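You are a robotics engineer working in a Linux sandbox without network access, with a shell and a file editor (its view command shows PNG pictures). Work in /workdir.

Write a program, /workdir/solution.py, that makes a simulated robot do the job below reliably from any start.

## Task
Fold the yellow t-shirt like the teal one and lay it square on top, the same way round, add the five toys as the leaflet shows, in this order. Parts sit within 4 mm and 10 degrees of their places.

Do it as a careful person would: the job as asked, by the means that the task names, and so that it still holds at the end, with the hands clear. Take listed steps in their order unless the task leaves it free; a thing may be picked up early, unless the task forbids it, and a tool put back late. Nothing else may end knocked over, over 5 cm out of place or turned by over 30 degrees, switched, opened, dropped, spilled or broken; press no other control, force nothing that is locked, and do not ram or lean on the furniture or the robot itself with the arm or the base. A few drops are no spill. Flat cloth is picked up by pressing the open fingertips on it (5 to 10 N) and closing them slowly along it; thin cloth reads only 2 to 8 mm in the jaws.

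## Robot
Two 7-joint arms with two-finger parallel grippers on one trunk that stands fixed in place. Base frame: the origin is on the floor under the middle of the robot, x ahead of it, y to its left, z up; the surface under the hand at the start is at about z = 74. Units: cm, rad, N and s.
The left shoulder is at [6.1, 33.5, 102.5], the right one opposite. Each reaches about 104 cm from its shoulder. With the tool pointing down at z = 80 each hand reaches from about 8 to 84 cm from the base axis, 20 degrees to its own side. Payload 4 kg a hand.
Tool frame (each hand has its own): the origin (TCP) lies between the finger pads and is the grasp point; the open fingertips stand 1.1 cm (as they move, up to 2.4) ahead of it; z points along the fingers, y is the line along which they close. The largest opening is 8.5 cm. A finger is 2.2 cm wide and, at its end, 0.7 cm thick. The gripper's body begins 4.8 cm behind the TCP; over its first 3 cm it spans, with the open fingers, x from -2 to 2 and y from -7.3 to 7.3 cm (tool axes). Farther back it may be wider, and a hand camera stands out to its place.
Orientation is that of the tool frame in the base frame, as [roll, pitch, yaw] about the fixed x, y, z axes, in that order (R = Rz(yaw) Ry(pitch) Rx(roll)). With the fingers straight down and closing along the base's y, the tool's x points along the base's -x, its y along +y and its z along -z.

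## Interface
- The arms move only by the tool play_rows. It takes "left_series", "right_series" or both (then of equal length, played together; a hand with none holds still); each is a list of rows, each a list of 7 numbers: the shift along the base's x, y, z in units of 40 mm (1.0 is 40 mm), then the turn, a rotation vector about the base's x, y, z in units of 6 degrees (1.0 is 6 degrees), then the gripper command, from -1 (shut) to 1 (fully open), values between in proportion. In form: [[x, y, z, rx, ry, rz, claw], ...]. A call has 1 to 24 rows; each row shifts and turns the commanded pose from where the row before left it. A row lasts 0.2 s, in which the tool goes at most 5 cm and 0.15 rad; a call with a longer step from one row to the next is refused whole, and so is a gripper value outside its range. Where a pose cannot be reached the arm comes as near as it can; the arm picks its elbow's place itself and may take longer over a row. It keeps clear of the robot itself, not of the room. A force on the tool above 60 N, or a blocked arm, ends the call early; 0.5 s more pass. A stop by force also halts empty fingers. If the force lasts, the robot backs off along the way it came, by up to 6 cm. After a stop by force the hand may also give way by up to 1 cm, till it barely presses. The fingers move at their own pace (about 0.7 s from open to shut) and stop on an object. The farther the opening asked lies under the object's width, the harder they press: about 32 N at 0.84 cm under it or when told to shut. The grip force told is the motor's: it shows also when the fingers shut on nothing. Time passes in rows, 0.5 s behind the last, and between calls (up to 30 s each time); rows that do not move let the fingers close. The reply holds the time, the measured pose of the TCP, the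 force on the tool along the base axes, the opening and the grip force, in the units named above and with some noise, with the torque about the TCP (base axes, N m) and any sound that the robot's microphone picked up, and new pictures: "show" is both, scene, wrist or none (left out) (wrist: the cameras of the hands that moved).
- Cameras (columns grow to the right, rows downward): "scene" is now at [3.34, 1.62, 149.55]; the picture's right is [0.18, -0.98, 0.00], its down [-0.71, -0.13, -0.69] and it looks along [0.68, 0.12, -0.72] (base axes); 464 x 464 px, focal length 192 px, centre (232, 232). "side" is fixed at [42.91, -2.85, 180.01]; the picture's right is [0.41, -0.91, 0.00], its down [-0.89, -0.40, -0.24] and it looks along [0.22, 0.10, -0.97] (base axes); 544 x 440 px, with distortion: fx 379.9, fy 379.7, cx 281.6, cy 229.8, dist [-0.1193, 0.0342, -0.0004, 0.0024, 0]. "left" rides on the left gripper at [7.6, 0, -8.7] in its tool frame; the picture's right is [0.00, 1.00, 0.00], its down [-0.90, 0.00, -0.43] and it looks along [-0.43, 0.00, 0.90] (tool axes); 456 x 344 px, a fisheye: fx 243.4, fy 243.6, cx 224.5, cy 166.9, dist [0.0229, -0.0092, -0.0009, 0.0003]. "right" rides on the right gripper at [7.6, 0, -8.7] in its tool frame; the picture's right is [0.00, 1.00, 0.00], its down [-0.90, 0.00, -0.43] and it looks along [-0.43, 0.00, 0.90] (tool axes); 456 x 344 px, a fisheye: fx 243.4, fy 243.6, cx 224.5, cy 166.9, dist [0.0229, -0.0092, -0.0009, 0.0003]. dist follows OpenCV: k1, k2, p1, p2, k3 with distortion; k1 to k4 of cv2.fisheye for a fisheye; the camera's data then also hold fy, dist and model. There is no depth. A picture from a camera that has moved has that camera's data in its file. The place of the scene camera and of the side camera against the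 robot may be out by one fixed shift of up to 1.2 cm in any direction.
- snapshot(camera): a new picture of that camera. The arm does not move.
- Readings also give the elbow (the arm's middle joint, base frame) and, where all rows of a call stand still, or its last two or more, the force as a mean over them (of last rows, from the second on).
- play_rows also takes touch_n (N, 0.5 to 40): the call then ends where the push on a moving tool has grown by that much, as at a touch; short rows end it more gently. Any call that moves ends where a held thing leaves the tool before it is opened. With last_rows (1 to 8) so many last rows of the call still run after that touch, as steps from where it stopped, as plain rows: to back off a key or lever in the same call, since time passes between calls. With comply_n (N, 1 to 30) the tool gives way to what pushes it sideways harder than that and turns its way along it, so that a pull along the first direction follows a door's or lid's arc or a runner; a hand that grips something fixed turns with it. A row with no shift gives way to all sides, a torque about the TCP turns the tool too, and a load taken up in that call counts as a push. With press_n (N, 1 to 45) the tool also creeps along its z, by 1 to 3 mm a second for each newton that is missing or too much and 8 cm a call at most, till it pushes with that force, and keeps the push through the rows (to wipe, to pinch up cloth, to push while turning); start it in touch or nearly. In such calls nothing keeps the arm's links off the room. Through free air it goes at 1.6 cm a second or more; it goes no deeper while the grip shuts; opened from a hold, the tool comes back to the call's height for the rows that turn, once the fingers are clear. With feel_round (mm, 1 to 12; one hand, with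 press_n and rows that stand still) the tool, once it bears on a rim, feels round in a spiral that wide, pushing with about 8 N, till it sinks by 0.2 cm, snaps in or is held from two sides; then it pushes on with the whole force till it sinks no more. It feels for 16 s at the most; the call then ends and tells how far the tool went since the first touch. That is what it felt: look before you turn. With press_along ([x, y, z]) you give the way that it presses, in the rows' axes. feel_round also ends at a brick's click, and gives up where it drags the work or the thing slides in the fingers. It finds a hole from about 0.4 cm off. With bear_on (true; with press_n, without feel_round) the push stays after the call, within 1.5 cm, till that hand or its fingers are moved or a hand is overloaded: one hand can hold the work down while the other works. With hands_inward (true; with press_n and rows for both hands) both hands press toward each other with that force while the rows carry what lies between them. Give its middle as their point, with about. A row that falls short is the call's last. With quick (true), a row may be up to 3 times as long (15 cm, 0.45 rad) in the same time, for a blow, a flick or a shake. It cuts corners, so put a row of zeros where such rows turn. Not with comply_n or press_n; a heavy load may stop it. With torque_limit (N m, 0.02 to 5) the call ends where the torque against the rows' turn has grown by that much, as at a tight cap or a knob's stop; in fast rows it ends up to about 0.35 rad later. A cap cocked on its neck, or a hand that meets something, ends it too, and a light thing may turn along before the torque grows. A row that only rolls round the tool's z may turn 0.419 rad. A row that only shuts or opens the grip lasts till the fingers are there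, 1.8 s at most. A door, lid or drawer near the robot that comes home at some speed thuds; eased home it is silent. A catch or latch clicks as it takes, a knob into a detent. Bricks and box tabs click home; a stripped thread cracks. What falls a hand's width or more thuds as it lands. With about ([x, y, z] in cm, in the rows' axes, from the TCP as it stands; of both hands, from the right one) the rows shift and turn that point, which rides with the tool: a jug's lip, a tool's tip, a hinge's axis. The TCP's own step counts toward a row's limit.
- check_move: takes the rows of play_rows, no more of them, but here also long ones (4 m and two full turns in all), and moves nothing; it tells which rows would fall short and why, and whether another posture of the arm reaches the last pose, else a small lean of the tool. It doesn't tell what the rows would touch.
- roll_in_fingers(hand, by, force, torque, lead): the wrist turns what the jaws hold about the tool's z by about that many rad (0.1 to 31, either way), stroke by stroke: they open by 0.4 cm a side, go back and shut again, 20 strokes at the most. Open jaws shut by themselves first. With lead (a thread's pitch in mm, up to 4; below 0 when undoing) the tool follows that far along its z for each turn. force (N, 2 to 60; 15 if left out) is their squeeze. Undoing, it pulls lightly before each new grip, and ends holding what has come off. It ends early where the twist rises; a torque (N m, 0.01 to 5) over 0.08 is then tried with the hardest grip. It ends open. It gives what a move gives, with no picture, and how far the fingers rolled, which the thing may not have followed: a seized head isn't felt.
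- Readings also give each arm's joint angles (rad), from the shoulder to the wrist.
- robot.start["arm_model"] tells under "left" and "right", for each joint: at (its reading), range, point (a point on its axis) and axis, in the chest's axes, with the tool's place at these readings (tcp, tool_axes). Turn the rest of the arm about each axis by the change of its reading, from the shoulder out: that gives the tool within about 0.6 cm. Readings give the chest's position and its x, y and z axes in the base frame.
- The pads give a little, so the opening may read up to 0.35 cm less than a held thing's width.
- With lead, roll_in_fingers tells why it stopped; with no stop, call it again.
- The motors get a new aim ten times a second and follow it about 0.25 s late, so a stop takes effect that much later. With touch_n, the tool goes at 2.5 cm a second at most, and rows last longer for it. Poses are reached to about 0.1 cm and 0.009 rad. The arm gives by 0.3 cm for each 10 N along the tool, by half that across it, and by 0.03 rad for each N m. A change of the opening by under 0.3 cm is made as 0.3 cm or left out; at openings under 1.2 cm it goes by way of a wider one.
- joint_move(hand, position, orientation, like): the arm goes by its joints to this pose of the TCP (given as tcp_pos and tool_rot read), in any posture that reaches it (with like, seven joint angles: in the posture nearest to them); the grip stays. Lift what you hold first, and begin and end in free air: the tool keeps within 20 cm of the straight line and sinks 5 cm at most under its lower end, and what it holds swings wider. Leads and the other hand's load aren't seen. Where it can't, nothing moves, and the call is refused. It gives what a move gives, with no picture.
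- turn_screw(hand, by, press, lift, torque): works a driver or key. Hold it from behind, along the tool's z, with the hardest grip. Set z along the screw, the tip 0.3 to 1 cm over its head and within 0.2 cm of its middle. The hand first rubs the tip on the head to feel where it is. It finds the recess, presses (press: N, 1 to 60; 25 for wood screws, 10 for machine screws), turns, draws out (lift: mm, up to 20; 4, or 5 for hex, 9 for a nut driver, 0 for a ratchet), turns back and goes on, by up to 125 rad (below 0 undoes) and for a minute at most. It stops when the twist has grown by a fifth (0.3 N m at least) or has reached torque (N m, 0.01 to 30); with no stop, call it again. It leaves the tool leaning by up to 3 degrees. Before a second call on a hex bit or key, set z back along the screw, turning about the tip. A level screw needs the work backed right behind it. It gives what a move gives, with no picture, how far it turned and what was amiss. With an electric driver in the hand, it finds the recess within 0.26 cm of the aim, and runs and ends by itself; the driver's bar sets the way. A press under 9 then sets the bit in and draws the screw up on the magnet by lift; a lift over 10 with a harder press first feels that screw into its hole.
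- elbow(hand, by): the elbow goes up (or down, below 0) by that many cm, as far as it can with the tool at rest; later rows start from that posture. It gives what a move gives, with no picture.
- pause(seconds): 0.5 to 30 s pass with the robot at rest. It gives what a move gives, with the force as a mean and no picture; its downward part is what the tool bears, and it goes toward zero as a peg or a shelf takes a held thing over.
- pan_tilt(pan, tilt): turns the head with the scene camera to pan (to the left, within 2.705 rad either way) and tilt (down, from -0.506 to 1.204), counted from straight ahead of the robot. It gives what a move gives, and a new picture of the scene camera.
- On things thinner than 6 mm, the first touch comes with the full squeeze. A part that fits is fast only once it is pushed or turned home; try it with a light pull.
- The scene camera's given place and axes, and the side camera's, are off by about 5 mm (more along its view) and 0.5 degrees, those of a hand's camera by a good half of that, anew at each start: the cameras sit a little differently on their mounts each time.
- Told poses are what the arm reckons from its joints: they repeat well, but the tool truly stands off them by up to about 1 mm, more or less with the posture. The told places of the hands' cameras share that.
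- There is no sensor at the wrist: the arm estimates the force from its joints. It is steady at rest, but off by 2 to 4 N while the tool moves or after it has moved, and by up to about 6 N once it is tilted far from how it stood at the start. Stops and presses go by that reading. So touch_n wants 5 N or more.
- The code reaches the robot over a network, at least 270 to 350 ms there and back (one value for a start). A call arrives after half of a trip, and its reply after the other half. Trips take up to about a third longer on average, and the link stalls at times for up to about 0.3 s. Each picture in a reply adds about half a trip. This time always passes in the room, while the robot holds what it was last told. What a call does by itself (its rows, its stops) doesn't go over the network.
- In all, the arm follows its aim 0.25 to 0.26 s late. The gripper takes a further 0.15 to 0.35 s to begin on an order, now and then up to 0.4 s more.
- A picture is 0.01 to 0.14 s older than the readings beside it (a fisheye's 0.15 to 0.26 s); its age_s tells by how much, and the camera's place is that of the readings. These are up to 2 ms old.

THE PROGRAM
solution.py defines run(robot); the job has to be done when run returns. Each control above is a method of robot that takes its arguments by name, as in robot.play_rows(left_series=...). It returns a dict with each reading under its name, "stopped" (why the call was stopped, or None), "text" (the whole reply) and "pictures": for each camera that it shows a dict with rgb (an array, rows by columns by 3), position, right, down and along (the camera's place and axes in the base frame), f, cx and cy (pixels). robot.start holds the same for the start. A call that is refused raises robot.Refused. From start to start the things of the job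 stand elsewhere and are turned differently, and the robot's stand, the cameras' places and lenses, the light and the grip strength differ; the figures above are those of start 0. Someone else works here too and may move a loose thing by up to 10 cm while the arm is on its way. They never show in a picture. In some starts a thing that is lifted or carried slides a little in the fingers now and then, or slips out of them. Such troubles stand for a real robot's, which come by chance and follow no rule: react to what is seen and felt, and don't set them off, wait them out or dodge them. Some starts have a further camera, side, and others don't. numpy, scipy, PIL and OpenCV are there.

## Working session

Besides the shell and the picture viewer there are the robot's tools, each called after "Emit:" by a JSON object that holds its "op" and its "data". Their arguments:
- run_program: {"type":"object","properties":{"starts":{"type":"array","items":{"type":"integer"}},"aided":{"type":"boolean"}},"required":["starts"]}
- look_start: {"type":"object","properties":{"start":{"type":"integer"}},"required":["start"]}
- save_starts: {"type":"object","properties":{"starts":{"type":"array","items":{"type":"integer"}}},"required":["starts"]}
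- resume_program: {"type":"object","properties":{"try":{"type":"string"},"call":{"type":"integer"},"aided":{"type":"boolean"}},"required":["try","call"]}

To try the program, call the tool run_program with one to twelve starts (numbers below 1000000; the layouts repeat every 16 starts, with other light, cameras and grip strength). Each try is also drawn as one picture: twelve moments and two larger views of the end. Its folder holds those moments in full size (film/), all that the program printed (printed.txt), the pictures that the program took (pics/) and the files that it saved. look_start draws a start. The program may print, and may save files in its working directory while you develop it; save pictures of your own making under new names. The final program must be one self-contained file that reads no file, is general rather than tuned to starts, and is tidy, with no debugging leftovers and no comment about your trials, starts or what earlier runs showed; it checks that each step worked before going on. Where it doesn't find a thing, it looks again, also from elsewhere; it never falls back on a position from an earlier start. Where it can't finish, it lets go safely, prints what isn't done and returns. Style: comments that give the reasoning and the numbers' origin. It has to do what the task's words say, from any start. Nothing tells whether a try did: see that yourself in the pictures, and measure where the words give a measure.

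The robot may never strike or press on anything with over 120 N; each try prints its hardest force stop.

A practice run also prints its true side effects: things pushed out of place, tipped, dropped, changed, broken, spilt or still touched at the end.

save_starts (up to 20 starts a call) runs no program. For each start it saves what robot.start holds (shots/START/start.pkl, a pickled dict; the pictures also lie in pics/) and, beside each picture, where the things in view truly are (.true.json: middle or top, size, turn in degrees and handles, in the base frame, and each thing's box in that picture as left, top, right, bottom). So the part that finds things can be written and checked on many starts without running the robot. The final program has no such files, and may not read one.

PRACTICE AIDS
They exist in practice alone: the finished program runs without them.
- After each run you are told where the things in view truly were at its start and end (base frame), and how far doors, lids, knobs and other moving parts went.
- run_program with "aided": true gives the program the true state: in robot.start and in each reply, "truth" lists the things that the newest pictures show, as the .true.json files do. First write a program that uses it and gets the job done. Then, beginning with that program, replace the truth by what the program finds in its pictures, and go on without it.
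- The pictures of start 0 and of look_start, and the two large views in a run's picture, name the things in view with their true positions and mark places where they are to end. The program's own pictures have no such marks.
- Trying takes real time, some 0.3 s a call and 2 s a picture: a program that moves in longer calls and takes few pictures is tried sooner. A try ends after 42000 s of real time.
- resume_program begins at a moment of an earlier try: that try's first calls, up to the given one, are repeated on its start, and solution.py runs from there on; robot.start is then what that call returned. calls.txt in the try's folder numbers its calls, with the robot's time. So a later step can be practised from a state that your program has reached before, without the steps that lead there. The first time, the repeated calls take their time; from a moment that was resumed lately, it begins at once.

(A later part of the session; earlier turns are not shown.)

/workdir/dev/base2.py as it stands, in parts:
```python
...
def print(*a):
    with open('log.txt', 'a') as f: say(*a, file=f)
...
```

```bash
cd /workdir; cat dev/src/e_toys.py
```

```text
# ---------------------------------------------------------------- the toys

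LEAN = 15           # lets the hand camera see the toy between the fingers
STEEPEST = 84       # with more lean, the hand that holds a toy upright would be on the table
ABOVE = 15.0        # with the TCP this high, the fingertips pass 2 over the tallest toy
# A toy that falls far tips over and may roll off the table. So its foot is carried just over the table up to a
# place beside the tray, and only from there on 1.2 over the tray's wall.
LOW, HIGH = 1.0, TRAY_HEIGHT + 1.2
BESIDE_TRAY = list(product(range(-14, 17, 3), (-7, -12, -18)))
# Boxes in the block's frame: table, tray, shirts, and the strip behind the tray where the leaflet stands.
FIXTURES = np.array([[(-99, -99, -9), (99, 99, 0)], [(-14.6, -3.6, 0), (14.6, 28, TRAY_HEIGHT)],
                     [(-12, 5, 0), (12, 26, SHIRTS_TOP)], [(22, -19, 0), (50, 35, 27)]])
Leg = namedtuple('Leg', 'cost start end')


def hand_points(gap):
    """Corners of the fingers, their links, the gripper's body and the camera, in the tool frame."""
    side = gap / 2
    profile = [(1.1, side + 0.7, 2.2), (1.1, side + 1.1, 0.4), (1.1, side + 1.4, -1), (1.4, side + 2.8, -3),
               (2, 7, -5), (2, 3.5, -5), (2, 0, -5), (2, 7, -8), (4, 2, -8.5),
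               (4.5, 3, -12), (4.5, 0, -12), (4.5, 3, -20), (4.5, 0, -20)]
    signs = np.array(list(product((-1, 1), repeat=3)))
    return np.vstack([(np.array(profile)[:, None] * signs[1::2]).reshape(-1, 3), CAMERA + 2 * signs])


def at_height(goal, z):
    return goal._replace(at=np.append(goal.at[:2], z))


def over(goal, height=ABOVE):
    return at_height(goal, max(goal.at[2], TABLE + height))


def lean_for(held):
    """The tool's lean at which a held toy is upright."""
    return np.degrees(np.arctan2(held.axis[0], -held.axis[2]))


def grasps(toy, pose):
    """Goals that grip the toy, from above its top if it stands, else from its side, each with a small cost."""
    if pose.axis[2] > 0.7:
        # Near the top, so that a toy that slips down to the table comes clear of the fingers and is not dragged
        # against the light tray. The fingertips, 2.5 lower, must also end over the tray's wall.
        at = pose.foot + max(toy.height - 1.5, 5.9) * pose.axis
        tilt = Rotation.align_vectors([pose.axis], [UP])[0].as_matrix()
        return [(Goal(at, tilt @ tool(heading, LEAN), toy.width + 2.2), abs(heading) / 600) for heading in range(-120, 121, 15)]
    # Leaning towards the toy's foot, the hand still comes from above once the toy is upright. Any other grasp only
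    # serves to lay the toy in a better place, and so counts as much as touching something.
    slants = (0, 65), (0, 78), (180, -50), (180, -65), (0, 90), (0, 115), (180, -90), (180, -115)
    options = []
    for along, roll, (heading, lean), play in product((toy.height - 1.5, 5, 2.5), (0, -20, 20), slants, (2.6, 1.4)):
        if along > 3 or abs(lean) > STEEPEST:
            turn = upright_to(pose.axis) @ turned('z', roll) @ tool(heading, lean)
            at = pose.foot + along * pose.axis - turn[:, 2] * (2.9 - toy.width / 2)     # fingertips 0.5 over the table
            cost = (abs(roll) + abs(lean) - along - 10 * play) / 100 + (abs(lean) > STEEPEST)
            options.append((Goal(at, turn, toy.width + play), cost))
    return options


class Packer:
    """Seats the toys with the right hand. A held toy's pose is given in the tool frame."""

    def __init__(self, arms, pile):
        self.arms = arms
        arms.point = TCP
        self.camera = CAMERA
        self.block = Frame(pile(*BLOCK_FROM_PILE), pile.yaw)
        self.poses, self.loose, self.blocked = {}, list(TOYS), []

    # ---- moving

    def here(self):
        return Goal(self.arms.at('right'), self.arms.turn('right'))

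    def go(self, *goals, step=2.5):
        return self.arms.attempt(*({'right': goal} for goal in goals), step=step)

    def can(self, *goals):
        return self.arms.can(*({'right': goal} for goal in goals))

    def travel(self, goal):
        """Straight up out of the toys, then across to the goal or to a place over it."""
        if not self.go(over(self.here()), over(goal), step=3.5):
            log('  travel by joints', [l for l in self.arms.now['text'].split('\n') if 'row' in l])  # DEV
            # A joint is at its end. On a way by the joints the tool may sink by 5 cm.
            self.go(over(self.here(), ABOVE + 7))
            self.arms.swing('right', over(goal, ABOVE + 7))
            self.arms.move({'right': over(goal)})

    def lower(self, z):
        """Goes down to this height or till it touches, and tells how far it stayed over it."""
        self.arms.attempt({'right': at_height(self.here(), z)}, step=0.5, touch_n=6)
        return self.here().at[2] - z

    def reach(self, goal):
        """Goes to the goal from above. False if something was in the way, which later plans then bear in mind."""
        self.travel(goal)
        if self.lower(goal.at[2]) < 0.6:
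            return True
        info(self.arms, '  BLOCKED')  # DEV
        self.blocked.append(goal)
        return False

    def set_gap(self, gap):
        self.arms.attempt({'right': Goal(gap=gap)}, {'right': Goal(), 'rows': 2})

    # ---- looking

    def picture(self, tag):  # DEV
    #FINAL def picture(self):
        """The camera's told place strays by up to 3 mm against the tool, so it is reckoned from the tool at rest."""
        self.arms.now = self.arms.robot.pause(seconds=0.5)
        picture = self.arms.picture('right', tag)  # DEV
        #FINAL picture = self.arms.picture('right')
        picture.position = self.here().at + self.here().turn @ self.camera
        return picture

    def look(self, target, distance, heading, lean):
        self.travel(self.arms.viewpoint('right', target, distance, self.block.yaw + heading, lean))
        return self.picture('look')

    def look_round(self):
        """Two pictures of the toys from opposite sides, and one from straight over the block."""
        return [self.look(self.block(0, -15, 3), 30, 65, 35), self.look(self.block(0, -4, 3), 30, -80, 35),
                self.look(self.block(-2, 0, 3), 26, 0, 25)]

    def calibrate(self):
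        """The camera sits some mm off its place on the hand, more than a hole allows; the empty holes show how much."""
        for _ in range(TRIES):
            pictures = self.look_round()
            self.block = find_block(pictures[-1], self.block)
            blocks, contrasts = zip(*(fit_holes(picture, find_block(picture, self.block), TOYS, 4) for picture in pictures))
            error = camera_error(pictures, blocks)
            places = np.array([block.origin - picture.axes @ error for block, picture in zip(blocks, pictures)])
            log('calibrate', error, np.array(contrasts), places.ravel(), [round(b.yaw, 2) for b in blocks]); truth('gift tray')  # DEV
            if min(contrasts) > 0.25 and np.ptp(places, axis=0).max() < 0.4:
                self.camera = self.camera - self.here().turn.T @ pictures[-1].axes @ error
                self.block = Frame(places[-1], blocks[-1].yaw)
                return
        raise Failed('the holes in the block are not to be seen')

    def survey(self):
        """Looks where the block and all the toys are now."""
        pictures = self.look_round()
        # The next toy's hole is left out, since it may have been filled. Under three holes do not tell the turn well.
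        for start in (self.block, find_block(pictures[-1], self.block)):
            block, contrast = fit_holes(pictures[-1], start, self.loose[1:] or self.loose, 3 if len(self.loose) > 3 else 2)
            log('block', block.origin, block.yaw, float(contrast))  # DEV
            if contrast > 0.35:
                self.block = block
                break
        self.loose = [toy for toy in TOYS if not is_seated(toy, self.block, pictures)]
        self.poses = {toy: Sighting(toy, pictures).search(self.block) if toy in self.loose
                      else Pose(self.block(toy.hole, 0, HOLE_FLOOR), UP) for toy in TOYS}
        # A toy that fell may have rolled off to the side, behind the tray or towards the robot.
        for u, v in ((-10, -28), (10, -28), (8, -8), (0, 15), (-12, -12)):
            if not self.loose or self.poses[self.loose[0]] is not None:
                break
            pictures = pictures[-1:] + [self.look(self.block(u, v), 40, 0, 25)]
            self.poses[self.loose[0]] = Sighting(self.loose[0], pictures).search(self.block)
        for toy in self.loose: p = self.poses[toy]; log('  pose', toy.name, *(() if p is None else (toy.middle(p), p.axis, Sighting(toy, pictures).likeness(p)))); truth(toy.name.replace('chalk', 'sidewalk chalk'))  # DEV

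    def look_closely(self, toy):
        """The toy's exact pose, or None if it is no longer there."""
        pose = self.poses[toy]
        if pose.axis[2] == 1:
            self.travel(self.grasp(toy))
            sighting = Sighting(toy, [self.picture('hover')])
            pose = sighting.fit(pose, np.eye(3)[:2])
        else:
            sighting = Sighting(toy, [self.look(toy.middle(pose) + [1, side, 0], 24, 0, 25) for side in (-6, 6)])
            pose = sighting.fit_freely(pose)
        log('  close', toy.name, toy.middle(pose), pose.axis, sighting.likeness(pose)); truth(toy.name.replace('chalk', 'sidewalk chalk'))  # DEV
        return pose if sighting.likeness(pose) > 0.3 else None

    def edges(self, toy, held):
        """The edges that the hand camera sees on the held toy, as a unit vector. Light and shade hardly change them."""
        picture, hand = self.picture('held'), self.here()
        outline = picture.project(hand.at + toy.rings(held, [0, toy.height]) @ hand.turn.T)
        slopes = np.gradient(cv2.GaussianBlur(np.log(picture.rgb + 0.05), (0, 0), 1.5), axis=(0, 1))
        return unit((np.array(slopes) * hull_mask(outline, picture.rgb.shape[:2])[..., None]).ravel())

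    # ---- planning

    def nearness(self, toy, points, margin):
        """The sum over all things but the toy of how far, squared, the points come nearer to them than the margin."""
        local = self.block.local(points)[:, None]
        gaps = list(np.maximum(FIXTURES[:, 0] - local, local - FIXTURES[:, 1]).max(axis=2).min(axis=0))
        gaps += [other.distance(pose, points).min() for other, pose in self.poses.items() if other != toy and pose is not None]
        return np.sum(np.clip(margin - np.array(gaps), 0, 3) ** 2)

    def crowding(self, toy, goal, carried=()):
        """0 where the hand and what it carries keep 1 cm from everything; a touch counts 1, as does a goal found blocked."""
        alike = sum(np.linalg.norm(goal.at - old.at) < 1.5 and np.vdot(goal.turn, old.turn) > 2.8 for old in self.blocked)
        return alike + self.nearness(toy, goal.at + np.vstack([hand_points(goal.gap or toy.width), *carried]) @ goal.turn.T, 1)

    def grasp(self, toy):
        """The roomiest grasp in reach."""
        for goal, _ in sorted(grasps(toy, self.poses[toy]), key=lambda option: self.crowding(toy, option[0]) + option[1]):
            if wrist_distance('right', goal.at, goal.turn, TCP) < WRIST_REACH + 2 and self.can(over(goal), goal):
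                return goal
        raise Failed(f'the {toy.name} is out of reach')

    def upright_at(self, held, foot, heading=0):
        """The goal at which the held toy stands upright with its foot there."""
        turn = tool(self.block.yaw + heading, lean_for(held))
        return Goal(foot - turn @ held.foot, turn)

    def lying_at(self, toy, held, under, heading):
        """The goal at which the held toy lies with its middle over that place and its top towards the heading."""
        axis = turned('z', self.block.yaw + heading)[:, 0]
        turn = upright_to(axis) @ tool(0 if held.axis[0] > 0 else 180, lean_for(held))
        return Goal(under + toy.width / 2 * UP - turn @ toy.middle(held), turn)

    def lowest_leg(self, toy, carried, start, end):
        """The level leg between the places over two goals that costs least in crowding, height and length."""
        spin = Rotation.from_matrix(end.turn @ start.turn.T).as_rotvec()
        length = np.linalg.norm(end.at - start.at)
        parts = np.linspace(0, 1, 3 + int(length / 2.5 + 3 * np.linalg.norm(spin)))
        turns = Rotation.from_rotvec(np.outer(parts, spin)).as_matrix() @ start.turn
        legs = []
        for rise in (0, 4, 7, 11):
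            a, b = (at_height(goal, max(start.at[2], end.at[2]) + rise) for goal in (start, end))
            worst = max(self.crowding(toy, Goal(a.at + (b.at - a.at) * f, turn), carried) for f, turn in zip(parts, turns))
            legs.append(Leg(worst + 0.03 * rise + 0.002 * length, a, b))
            if worst < 0.1:
                break
        return min(legs, key=lambda leg: leg.cost)

    # ---- handling

    def holds(self, toy):
        # Empty jaws go on to the opening asked, 0.5 under the toy's width; the pads give by 0.2 at most here.
        return toy.width - 0.35 < self.arms.opening('right') < toy.width + 0.3

    def pick(self, toy):
        """Grips the toy and returns its pose in the hand, or None."""
        self.poses[toy] = pose = self.look_closely(toy)
        if pose is None:
            return None
        grasp = self.grasp(toy)
        log('  grasp', grasp.at, np.degrees(Rotation.from_matrix(grasp.turn).as_euler('xyz')), float(self.crowding(toy, grasp)))  # DEV
        lying = pose.axis[2] == 0
        if lying and self.crowding(toy, grasp) > 1.5 or not self.reach(grasp):
            if lying:
                self.shove(toy)
            return None
        self.set_gap(toy.width - 0.5)       # about 20 N; the toys are thin plastic, card and chalk
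        info(self.arms, '  grip')  # DEV
        hand = self.here()
        held = Pose((pose.foot - hand.at) @ hand.turn * [1, 0, 1], unit(pose.axis @ hand.turn * [1, 0, 1]))   # the pads centre it
        return held if self.holds(toy) else None

    def shove(self, toy):
        """Makes room for the fingers beside a lying toy: shut, they push it along its axis till an end lies free."""
        pose, ways = self.poses[toy], []
        for onward, length in product((pose.axis, -pose.axis), range(4, 23, 3)):
            later = pose._replace(foot=pose.foot + length * onward)
            if (self.block.local(toy.middle(later))[:2] < (-17, -26)).any():      # the table's edges are just beyond
                continue
            course = np.linspace(toy.middle(pose), toy.middle(later) + toy.height / 2 * onward, 12)
            outlook = min(self.crowding(toy, goal) + cost for goal, cost in grasps(toy, later))
            outlook += self.nearness(toy, course, toy.width / 2) + 0.03 * length
            for aside, heading in product((0, -0.6, 0.6), range(-120, 121, 30)):
                # The fingertips come down 1 clear of the toy's end and stay 0.8 over the table.
                tips = toy.middle(pose) - (toy.height / 2 + 2.2) * onward + aside * np.cross(UP, onward)
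                turn = tool(heading, LEAN)
                start = np.append(tips[:2], TABLE + 0.8) - 2.4 * turn[:, 2]
                way = [Goal(at, turn, 0.1) for at in np.linspace(start, start + (length + 1.2) * onward, 2 + length // 3)]
                ways.append((outlook + max(self.crowding(toy, goal) for goal in way), way[0], way[-1]))
        for _, start, end in sorted(ways, key=lambda way: way[0])[:40]:
            if self.can(over(self.here()), over(start), start, end, over(end)):
                log('  shove', float(_), start.at, end.at, np.degrees(Rotation.from_matrix(end.turn).as_euler('xyz')))  # DEV
                if self.reach(start):
                    self.arms.attempt({'right': end}, step=0.5, touch_n=8)
                self.go(over(self.here()))
                return

    def insert(self, toy, held):
        """Carries the toy to its hole and lowers it in; if that does not work, it stands it beside the tray."""
        edges, opening = self.edges(toy, held), self.arms.opening('right')

        def unmoved():
            """A toy at rest in the fingers keeps the opening, and its edges match by 0.75 or more; 2 mm halve that."""
            log('  match', float(self.edges(toy, held) @ edges), self.arms.opening('right') - opening); truth(toy.name.replace('chalk', 'sidewalk chalk'))  # DEV
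            return abs(self.arms.opening('right') - opening) < 0.1 and self.edges(toy, held) @ edges > 0.5

        carried = toy.rings(held, [0, 3, 6])[:, ::3]
        start = self.here()._replace(at=self.here().at + LOW * UP)
        hole = self.upright_at(held, self.block(toy.hole, 0, HIGH))
        if sabotage(self, toy, held, hole): return  # DEV
        ways = []
        for spot in [self.block.local(self.poses[toy].foot)[:2], *BESIDE_TRAY]:
            beside = self.upright_at(held, self.block(*spot, LOW))
            first, last = self.lowest_leg(toy, carried, start, beside), self.lowest_leg(toy, carried, beside, hole)
            # A short last leg also keeps the toy from passing over other holes, into which it might slip.
            ways.append((first.cost + 3 * (last.cost + self.crowding(toy, beside, carried)), first, beside, last))
        _, first, beside, last = min(ways, key=lambda way: way[0])
        log('  way', float(_), first.start.at, first.end.at, last.start.at, last.end.at)  # DEV
        if self.go(first.start, first.end, last.start) and unmoved() and self.go(last.end):
            self.picture('above'); truth(toy.name.replace('chalk', 'sidewalk chalk'))  # DEV
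            if self.seat(toy, at_height(hole, hole.at[2] - HIGH + HOLE_FLOOR), unmoved):
                return
            # It may have slid down to the fingertips, and must clear the wall even then.
            self.go(*(over(goal, hole.at[2] + 3 - TABLE) for goal in (last.end, last.start)))
        if self.holds(toy):
            self.lower(beside.at[2] - LOW - 0.5)
            info(self.arms, '  set down')  # DEV

    def seat(self, toy, goal, unmoved):
        """Lowers the toy into its hole. True once it is in, or has left the fingers."""
        # A hole takes the toy from 0.3 off. Rubbing it round the rim would tilt it and drag the tray, so it is
        # lifted and tried again a little aside.
        for aside in (np.zeros(3), *0.35 * CIRCLE[[9, 27, 3, 21, 15, 33]]):
            if aside.any():
                z = self.here().at[2] + 0.8
                self.go(at_height(self.here(), z), at_height(goal._replace(at=goal.at + aside), z), step=0.5)
            short = self.lower(goal.at[2] - 0.2)
            info(self.arms, f'  in {short:.2f}')  # DEV
            if short < 1.4 or not self.holds(toy):      # the rim is 2.5 over the hole's floor
                return True
            if not unmoved():
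                break
        return False

    def stand(self, toy, held):
        """Stands a fallen toy on a free spot beside the tray or, if the grasp does not allow that, lays it there."""
        carried = toy.rings(held, [0, 3, 6])[:, ::3]
        start = self.here()._replace(at=self.here().at + 4 * UP)

        def cost(end):
            spin = Rotation.from_matrix(end.turn @ start.turn.T).magnitude()
            length = np.linalg.norm(end.at - start.at)
            return self.crowding(toy, end._replace(gap=toy.width + 2.2), carried) + 0.005 * length + 0.05 * spin

        spots = [self.block(u, v, LOW) for u, v in BESIDE_TRAY if u > -10 and v < -10]
        if abs(lean_for(held)) < STEEPEST:
            ends = [self.upright_at(held, spot, heading) for spot, heading in product(spots, range(-180, 180, 30))]
        else:       # with its top towards the robot, from where the hand can best lean over it
            ends = [self.lying_at(toy, held, spot, heading) for spot, heading in product(spots, range(105, 256, 25))]
        ends = [end for end in ends if WRIST_NEAREST + 3 < wrist_distance('right', end.at, end.turn, TCP) < WRIST_REACH - 3]
        for end in sorted((end for end in ends if cost(end) < 1), key=cost):
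            leg = self.lowest_leg(toy, carried, start, end)
            if self.can(leg.start, leg.end, end, over(end)):
                log('  stand', float(cost(end)), float(leg.cost), leg.start.at, leg.end.at, end.at, np.degrees(Rotation.from_matrix(end.turn).as_euler('xyz')))  # DEV
                # With the hand on its side the force reading drifts, so only the last cm goes by touch.
                if self.go(leg.start, leg.end, end):
                    self.lower(end.at[2] - LOW - 1)
                info(self.arms, '  stood')  # DEV
                return
        self.blocked.append(self.here())        # the wrist cannot turn from this grasp; the next round takes another

    def run(self):
        """Each round looks afresh, so it makes no difference whether a toy was moved, slipped or fell."""
        self.calibrate()
        for _ in range(4 * len(TOYS)):
            self.survey()
            if not self.loose:
                return
            toy = self.loose[0]
            if self.poses[toy] is None:
                raise Failed(f'the {toy.name} is not to be found')
            held = self.pick(toy)
            if held is not None:
                (self.insert if self.poses[toy].axis[2] == 1 else self.stand)(toy, held)
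            self.set_gap(max(self.arms.gap['right'], toy.width + 1.4))
        raise Failed(f'the {toy.name} would not go into its hole')
```

```bash
cd /workdir; for s in 325 326 327 328 330; do echo "=== $s"; ls runs/041_start$s/pics | grep -v json | tr '\n' ' '; echo; done; sed -n 95,260p runs/041_start326/calls.txt | cut -c1-150
```

```text
=== 325
000_left.png 000_right.png 000_scene.png 000_side.png 007_right.png 011_left.png 016_left.png 017_right.png 028_left.png 033_left.png 039_left.png 041_right.png 055_left.png 059_right.png 064_left.png 065_right.png 075_left.png 076_right.png 086_right.png 090_right.png 094_right.png 097_right.png 101_right.png 104_right.png 108_right.png 112_right.png 119_right.png 123_right.png 130_right.png 133_right.png 137_right.png 141_right.png 148_right.png 151_right.png 158_right.png 161_right.png 164_right.png 169_right.png 175_right.png 179_right.png 185_right.png 189_right.png 192_right.png 196_right.png 203_right.png 206_right.png 212_right.png 216_right.png 219_right.png 223_right.png 230_right.png 233_right.png 239_right.png 243_right.png 246_right.png 
=== 326
000_left.png 000_right.png 000_scene.png 000_side.png 007_right.png 011_left.png 017_left.png 018_right.png 028_left.png 033_left.png 040_left.png 041_right.png 056_left.png 060_right.png 065_left.png 066_right.png 076_left.png 077_right.png 087_right.png 090_right.png 094_right.png 097_right.png 101_right.png 104_right.png 108_right.png 112_right.png 119_right.png 122_right.png 128_right.png 132_right.png 135_right.png 139_right.png 146_right.png 149_right.png 156_right.png 160_right.png 163_right.png 167_right.png 174_right.png 177_right.png 184_right.png 187_right.png 190_right.png 195_right.png 201_right.png 207_right.png 210_right.png 213_right.png 217_right.png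 224_right.png 227_right.png 234_right.png 237_right.png 240_right.png 245_right.png 251_right.png 254_right.png 261_right.png 264_right.png 267_right.png 271_right.png 278_right.png 281_right.png 287_right.png 291_right.png 294_right.png 
=== 327
000_left.png 000_right.png 000_scene.png 000_side.png 007_right.png 011_left.png 016_left.png 017_right.png 027_left.png 032_left.png 039_left.png 040_right.png 054_left.png 058_right.png 063_left.png 064_right.png 075_left.png 076_right.png 086_right.png 090_right.png 094_right.png 097_right.png 101_right.png 104_right.png 108_right.png 112_right.png 119_right.png 123_right.png 129_right.png 133_right.png 136_right.png 141_right.png 147_right.png 150_right.png 157_right.png 161_right.png 164_right.png 168_right.png 175_right.png 178_right.png 185_right.png 188_right.png 192_right.png 195_right.png 198_right.png 210_right.png 214_right.png 217_right.png 221_right.png 228_right.png 231_right.png 237_right.png 241_right.png 244_right.png 248_right.png 255_right.png 258_right.png 264_right.png 268_right.png 271_right.png 
=== 328
000_left.png 000_right.png 000_scene.png 000_side.png 007_right.png 011_left.png 016_left.png 017_right.png 028_left.png 033_left.png 040_left.png 041_right.png 055_left.png 059_right.png 064_left.png 065_right.png 075_left.png 076_right.png 086_right.png 090_right.png 093_right.png 097_right.png 100_right.png 104_right.png 107_right.png 112_right.png 119_right.png 122_right.png 128_right.png 131_right.png 135_right.png 139_right.png 146_right.png 149_right.png 156_right.png 159_right.png 163_right.png 167_right.png 174_right.png 177_right.png 184_right.png 187_right.png 190_right.png 195_right.png 201_right.png 204_right.png 211_right.png 214_right.png 217_right.png 222_right.png 228_right.png 231_right.png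 238_right.png 241_right.png 244_right.png 249_right.png 255_right.png 258_right.png 265_right.png 268_right.png 271_right.png 
=== 330
000_left.png 000_right.png 000_scene.png 000_side.png 007_right.png 011_left.png 016_left.png 017_right.png 028_left.png 033_left.png 040_left.png 041_right.png 056_left.png 060_right.png 065_left.png 066_right.png 076_left.png 077_right.png 087_right.png 091_right.png 094_right.png 098_right.png 101_right.png 105_right.png 108_right.png 113_right.png 120_right.png 123_right.png 129_right.png 132_right.png 136_right.png 140_right.png 147_right.png 150_right.png 157_right.png 160_right.png 164_right.png 168_right.png 175_right.png 178_right.png 184_right.png 188_right.png 191_right.png 195_right.png 202_right.png 207_right.png 211_right.png 214_right.png 218_right.png 225_right.png 228_right.png 232_right.png 236_right.png 241_right.png 245_right.png 251_right.png 255_right.png 258_right.png 262_right.png 268_right.png 272_right.png 278_right.png 281_right.png 285_right.png 289_right.png 295_right.png 298_right.png 305_right.png 308_right.png 311_right.png 
95 250.1 s pause
96 250.5 s snapshot
97 252.7 s play_rows
98 254.6 s play_rows
99 257.8 s play_rows
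100 259.2 s pause
101 259.6 s snapshot
102 265.4 s play_rows
103 266.7 s pause
104 267.1 s snapshot
105 270.6 s play_rows
106 272.0 s pause
107 272.4 s snapshot
108 276.7 s check_move
109 278.7 s play_rows
110 280.1 s pause
111 280.5 s snapshot
112 281.1 s check_move
113 282.4 s play_rows
114 286.3 s play_rows
115 288.9 s play_rows
116 290.2 s pause
117 290.6 s snapshot
118 293.5 s play_rows
119 294.9 s pause
120 295.2 s snapshot
121 297.1 s play_rows
122 300.2 s play_rows
123 302.1 s play_rows
124 305.4 s play_rows
125 306.7 s pause
126 307.1 s snapshot
127 312.9 s play_rows
128 314.2 s pause
129 314.5 s snapshot
130 318.0 s play_rows
131 319.5 s pause
132 319.8 s snapshot
133 323.2 s check_move
134 325.0 s play_rows
135 326.4 s pause
136 326.7 s snapshot
137 327.3 s check_move
138 328.6 s play_rows
139 332.1 s play_rows
140 334.7 s play_rows
141 336.1 s pause
142 336.4 s snapshot
143 338.9 s play_rows
144 340.2 s pause
145 340.5 s snapshot
146 342.2 s play_rows
147 345.0 s play_rows
148 347.3 s play_rows
149 350.7 s play_rows
150 352.1 s pause
151 352.4 s snapshot
152 358.1 s play_rows
153 359.7 s pause
154 360.1 s snapshot
155 363.5 s play_rows
156 364.9 s pause
157 365.3 s snapshot
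158 368.0 s check_move
159 370.1 s play_rows
160 371.5 s pause
161 371.9 s snapshot
162 372.4 s check_move
163 373.8 s play_rows
164 378.4 s play_rows
165 381.1 s play_rows
166 382.6 s pause
167 383.0 s snapshot
168 385.2 s play_rows
169 387.0 s play_rows
170 390.3 s play_rows
171 391.6 s pause
172 392.0 s snapshot
173 397.5 s play_rows
174 399.0 s pause
175 399.4 s snapshot
176 402.8 s play_rows
177 404.2 s pause
178 404.6 s snapshot
179 407.4 s check_move
180 409.3 s play_rows
181 410.7 s pause
182 411.1 s snapshot
183 411.7 s check_move
184 413.0 s play_rows
185 417.6 s play_rows
186 420.3 s play_rows
187 421.7 s pause
188 422.1 s snapshot
189 424.8 s play_rows
190 426.2 s pause
191 426.5 s snapshot
192 428.9 s play_rows
193 433.6 s play_rows
194 435.4 s play_rows
195 438.9 s play_rows
196 440.3 s pause
197 440.7 s snapshot
198 446.1 s play_rows
199 447.5 s pause
200 447.9 s snapshot
201 451.4 s play_rows
202 452.8 s pause
203 453.1 s snapshot
204 455.3 s check_move
205 457.1 s play_rows
206 458.4 s pause
207 458.8 s snapshot
208 459.3 s check_move
209 460.6 s play_rows
210 464.4 s play_rows
211 467.1 s play_rows
212 468.4 s pause
213 468.8 s snapshot
214 470.8 s play_rows
215 472.2 s pause
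216 472.6 s snapshot
217 474.2 s play_rows
218 477.5 s play_rows
219 479.4 s play_rows
220 483.0 s play_rows
221 484.4 s pause
222 484.7 s snapshot
223 490.2 s play_rows
224 491.6 s pause
225 492.0 s snapshot
226 495.5 s play_rows
227 496.9 s pause
228 497.2 s snapshot
229 498.7 s check_move
230 501.2 s play_rows
231 502.6 s pause
232 502.9 s snapshot
233 503.4 s check_move
234 504.7 s play_rows
235 509.1 s play_rows
236 511.8 s play_rows
237 513.2 s pause
238 513.5 s snapshot
239 516.4 s play_rows
240 517.8 s pause
241 518.1 s snapshot
242 519.8 s play_rows
243 523.0 s play_rows
244 524.8 s play_rows
245 529.2 s play_rows
246 530.6 s pause
247 531.0 s snapshot
248 536.5 s play_rows
249 537.9 s pause
250 538.3 s snapshot
251 541.8 s play_rows
252 543.2 s pause
253 543.7 s snapshot
```

```bash
cd /workdir; cat > /tmp/mt.py <<'E'
import sys,glob,os
from PIL import Image, ImageDraw
s=sys.argv[1]; lo=int(sys.argv[2]); hi=int(sys.argv[3])
fs=[f for f in sorted(glob.glob(f'runs/041_start{s}/pics/*_right.png')) if lo<=int(os.path.basename(f)[:3])<=hi]
C=6; w,h=320,241
im=Image.new('RGB',(C*w,((len(fs)+C-1)//C)*h))
for i,f in enumerate(fs):
    p=Image.open(f).convert('RGB').resize((w,h)); ImageDraw.Draw(p).text((4,4),os.path.basename(f)[:3],fill=(255,0,0)); im.paste(p,((i%C)*w,(i//C)*h))
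im.save(f'view/toys_{s}.png')
E
python3 /tmp/mt.py 326 184 294; python3 /tmp/mt.py 327 175 271; python3 /tmp/mt.py 328 184 271; python3 /tmp/mt.py 330 184 311
```

```text
(no output)
```

View /workdir/view/toys_326.png

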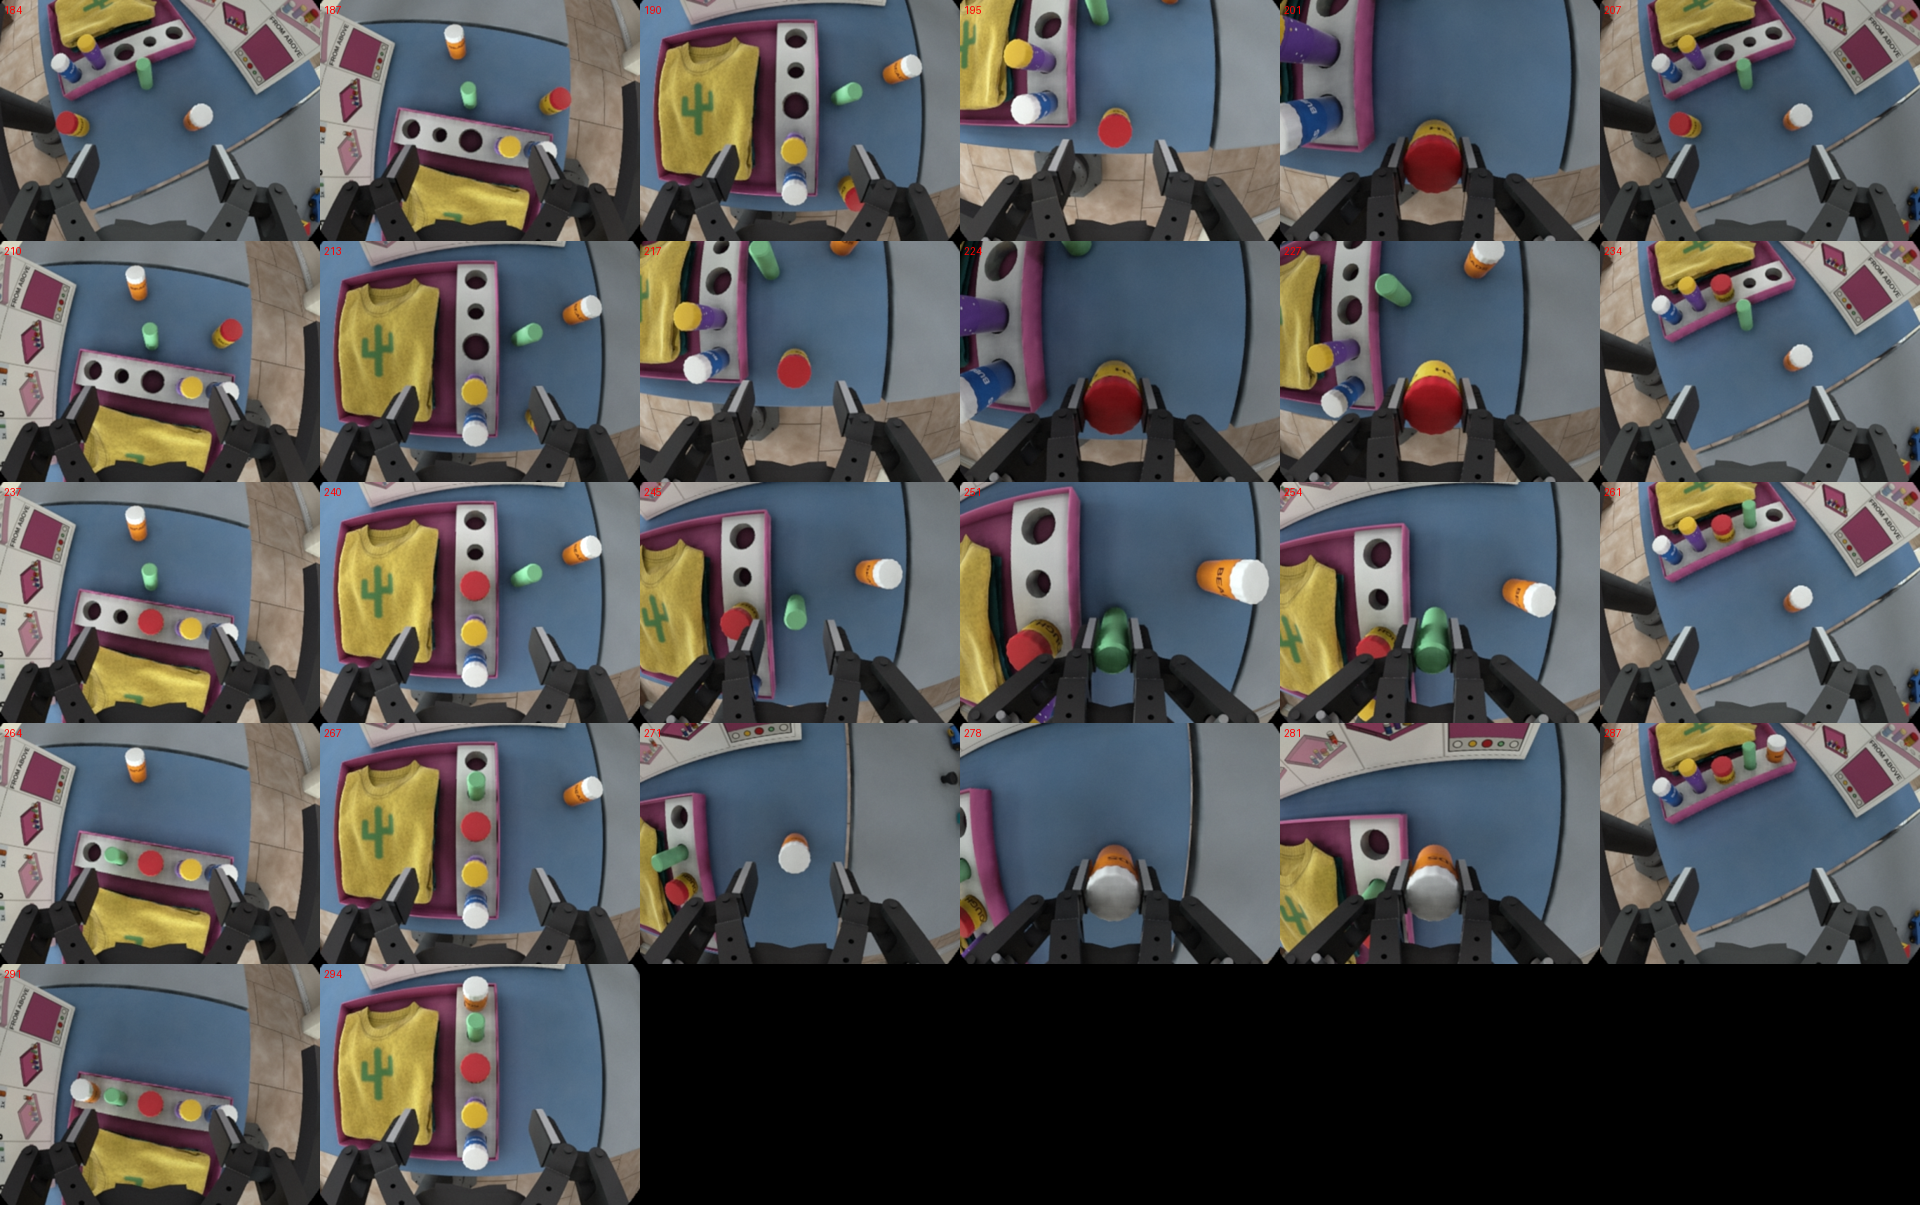

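```bash
cd /workdir; cp view/toys_326.png view/toys_326b.png; python3 /tmp/mt.py 326 101 184; python3 - <<'E'
import re
for s in (325,326,327,328,330):
    L=open(f'/workdir/runs/041_start{s}/calls.txt').read().split('\n')
    print(s,len(L)); print('\n'.join(L[:3]))
E
ls runs/041_start326/pics/*.json | head -3; cat runs/041_start326/pics/201_right.json
```

```text
325 209
1 8.1 s joint_move
2 15.5 s joint_move
3 17.3 s joint_move
326 254
1 8.4 s joint_move
2 17.4 s joint_move
3 19.2 s joint_move
327 232
1 7.5 s joint_move
2 14.6 s joint_move
3 16.3 s joint_move
328 233
1 7.7 s joint_move
2 15.5 s joint_move
3 17.4 s joint_move
330 270
1 8.3 s joint_move
2 16.1 s joint_move
3 17.7 s joint_move
runs/041_start326/pics/000_left.json
runs/041_start326/pics/000_right.json
runs/041_start326/pics/000_scene.json
{"position": [50.74, -32.59, 90.2], "right": [0.001, -1.0, 0.0028], "down": [-0.9835, -0.0004, 0.1807], "along": [-0.1807, -0.0029, -0.9835], "f": 243.4, "cx": 224.5, "cy": 166.9, "fy": 243.6, "dist": [0.0229, -0.0092, -0.0009, 0.0003], "model": "fisheye", "age_s": 0.224}
```

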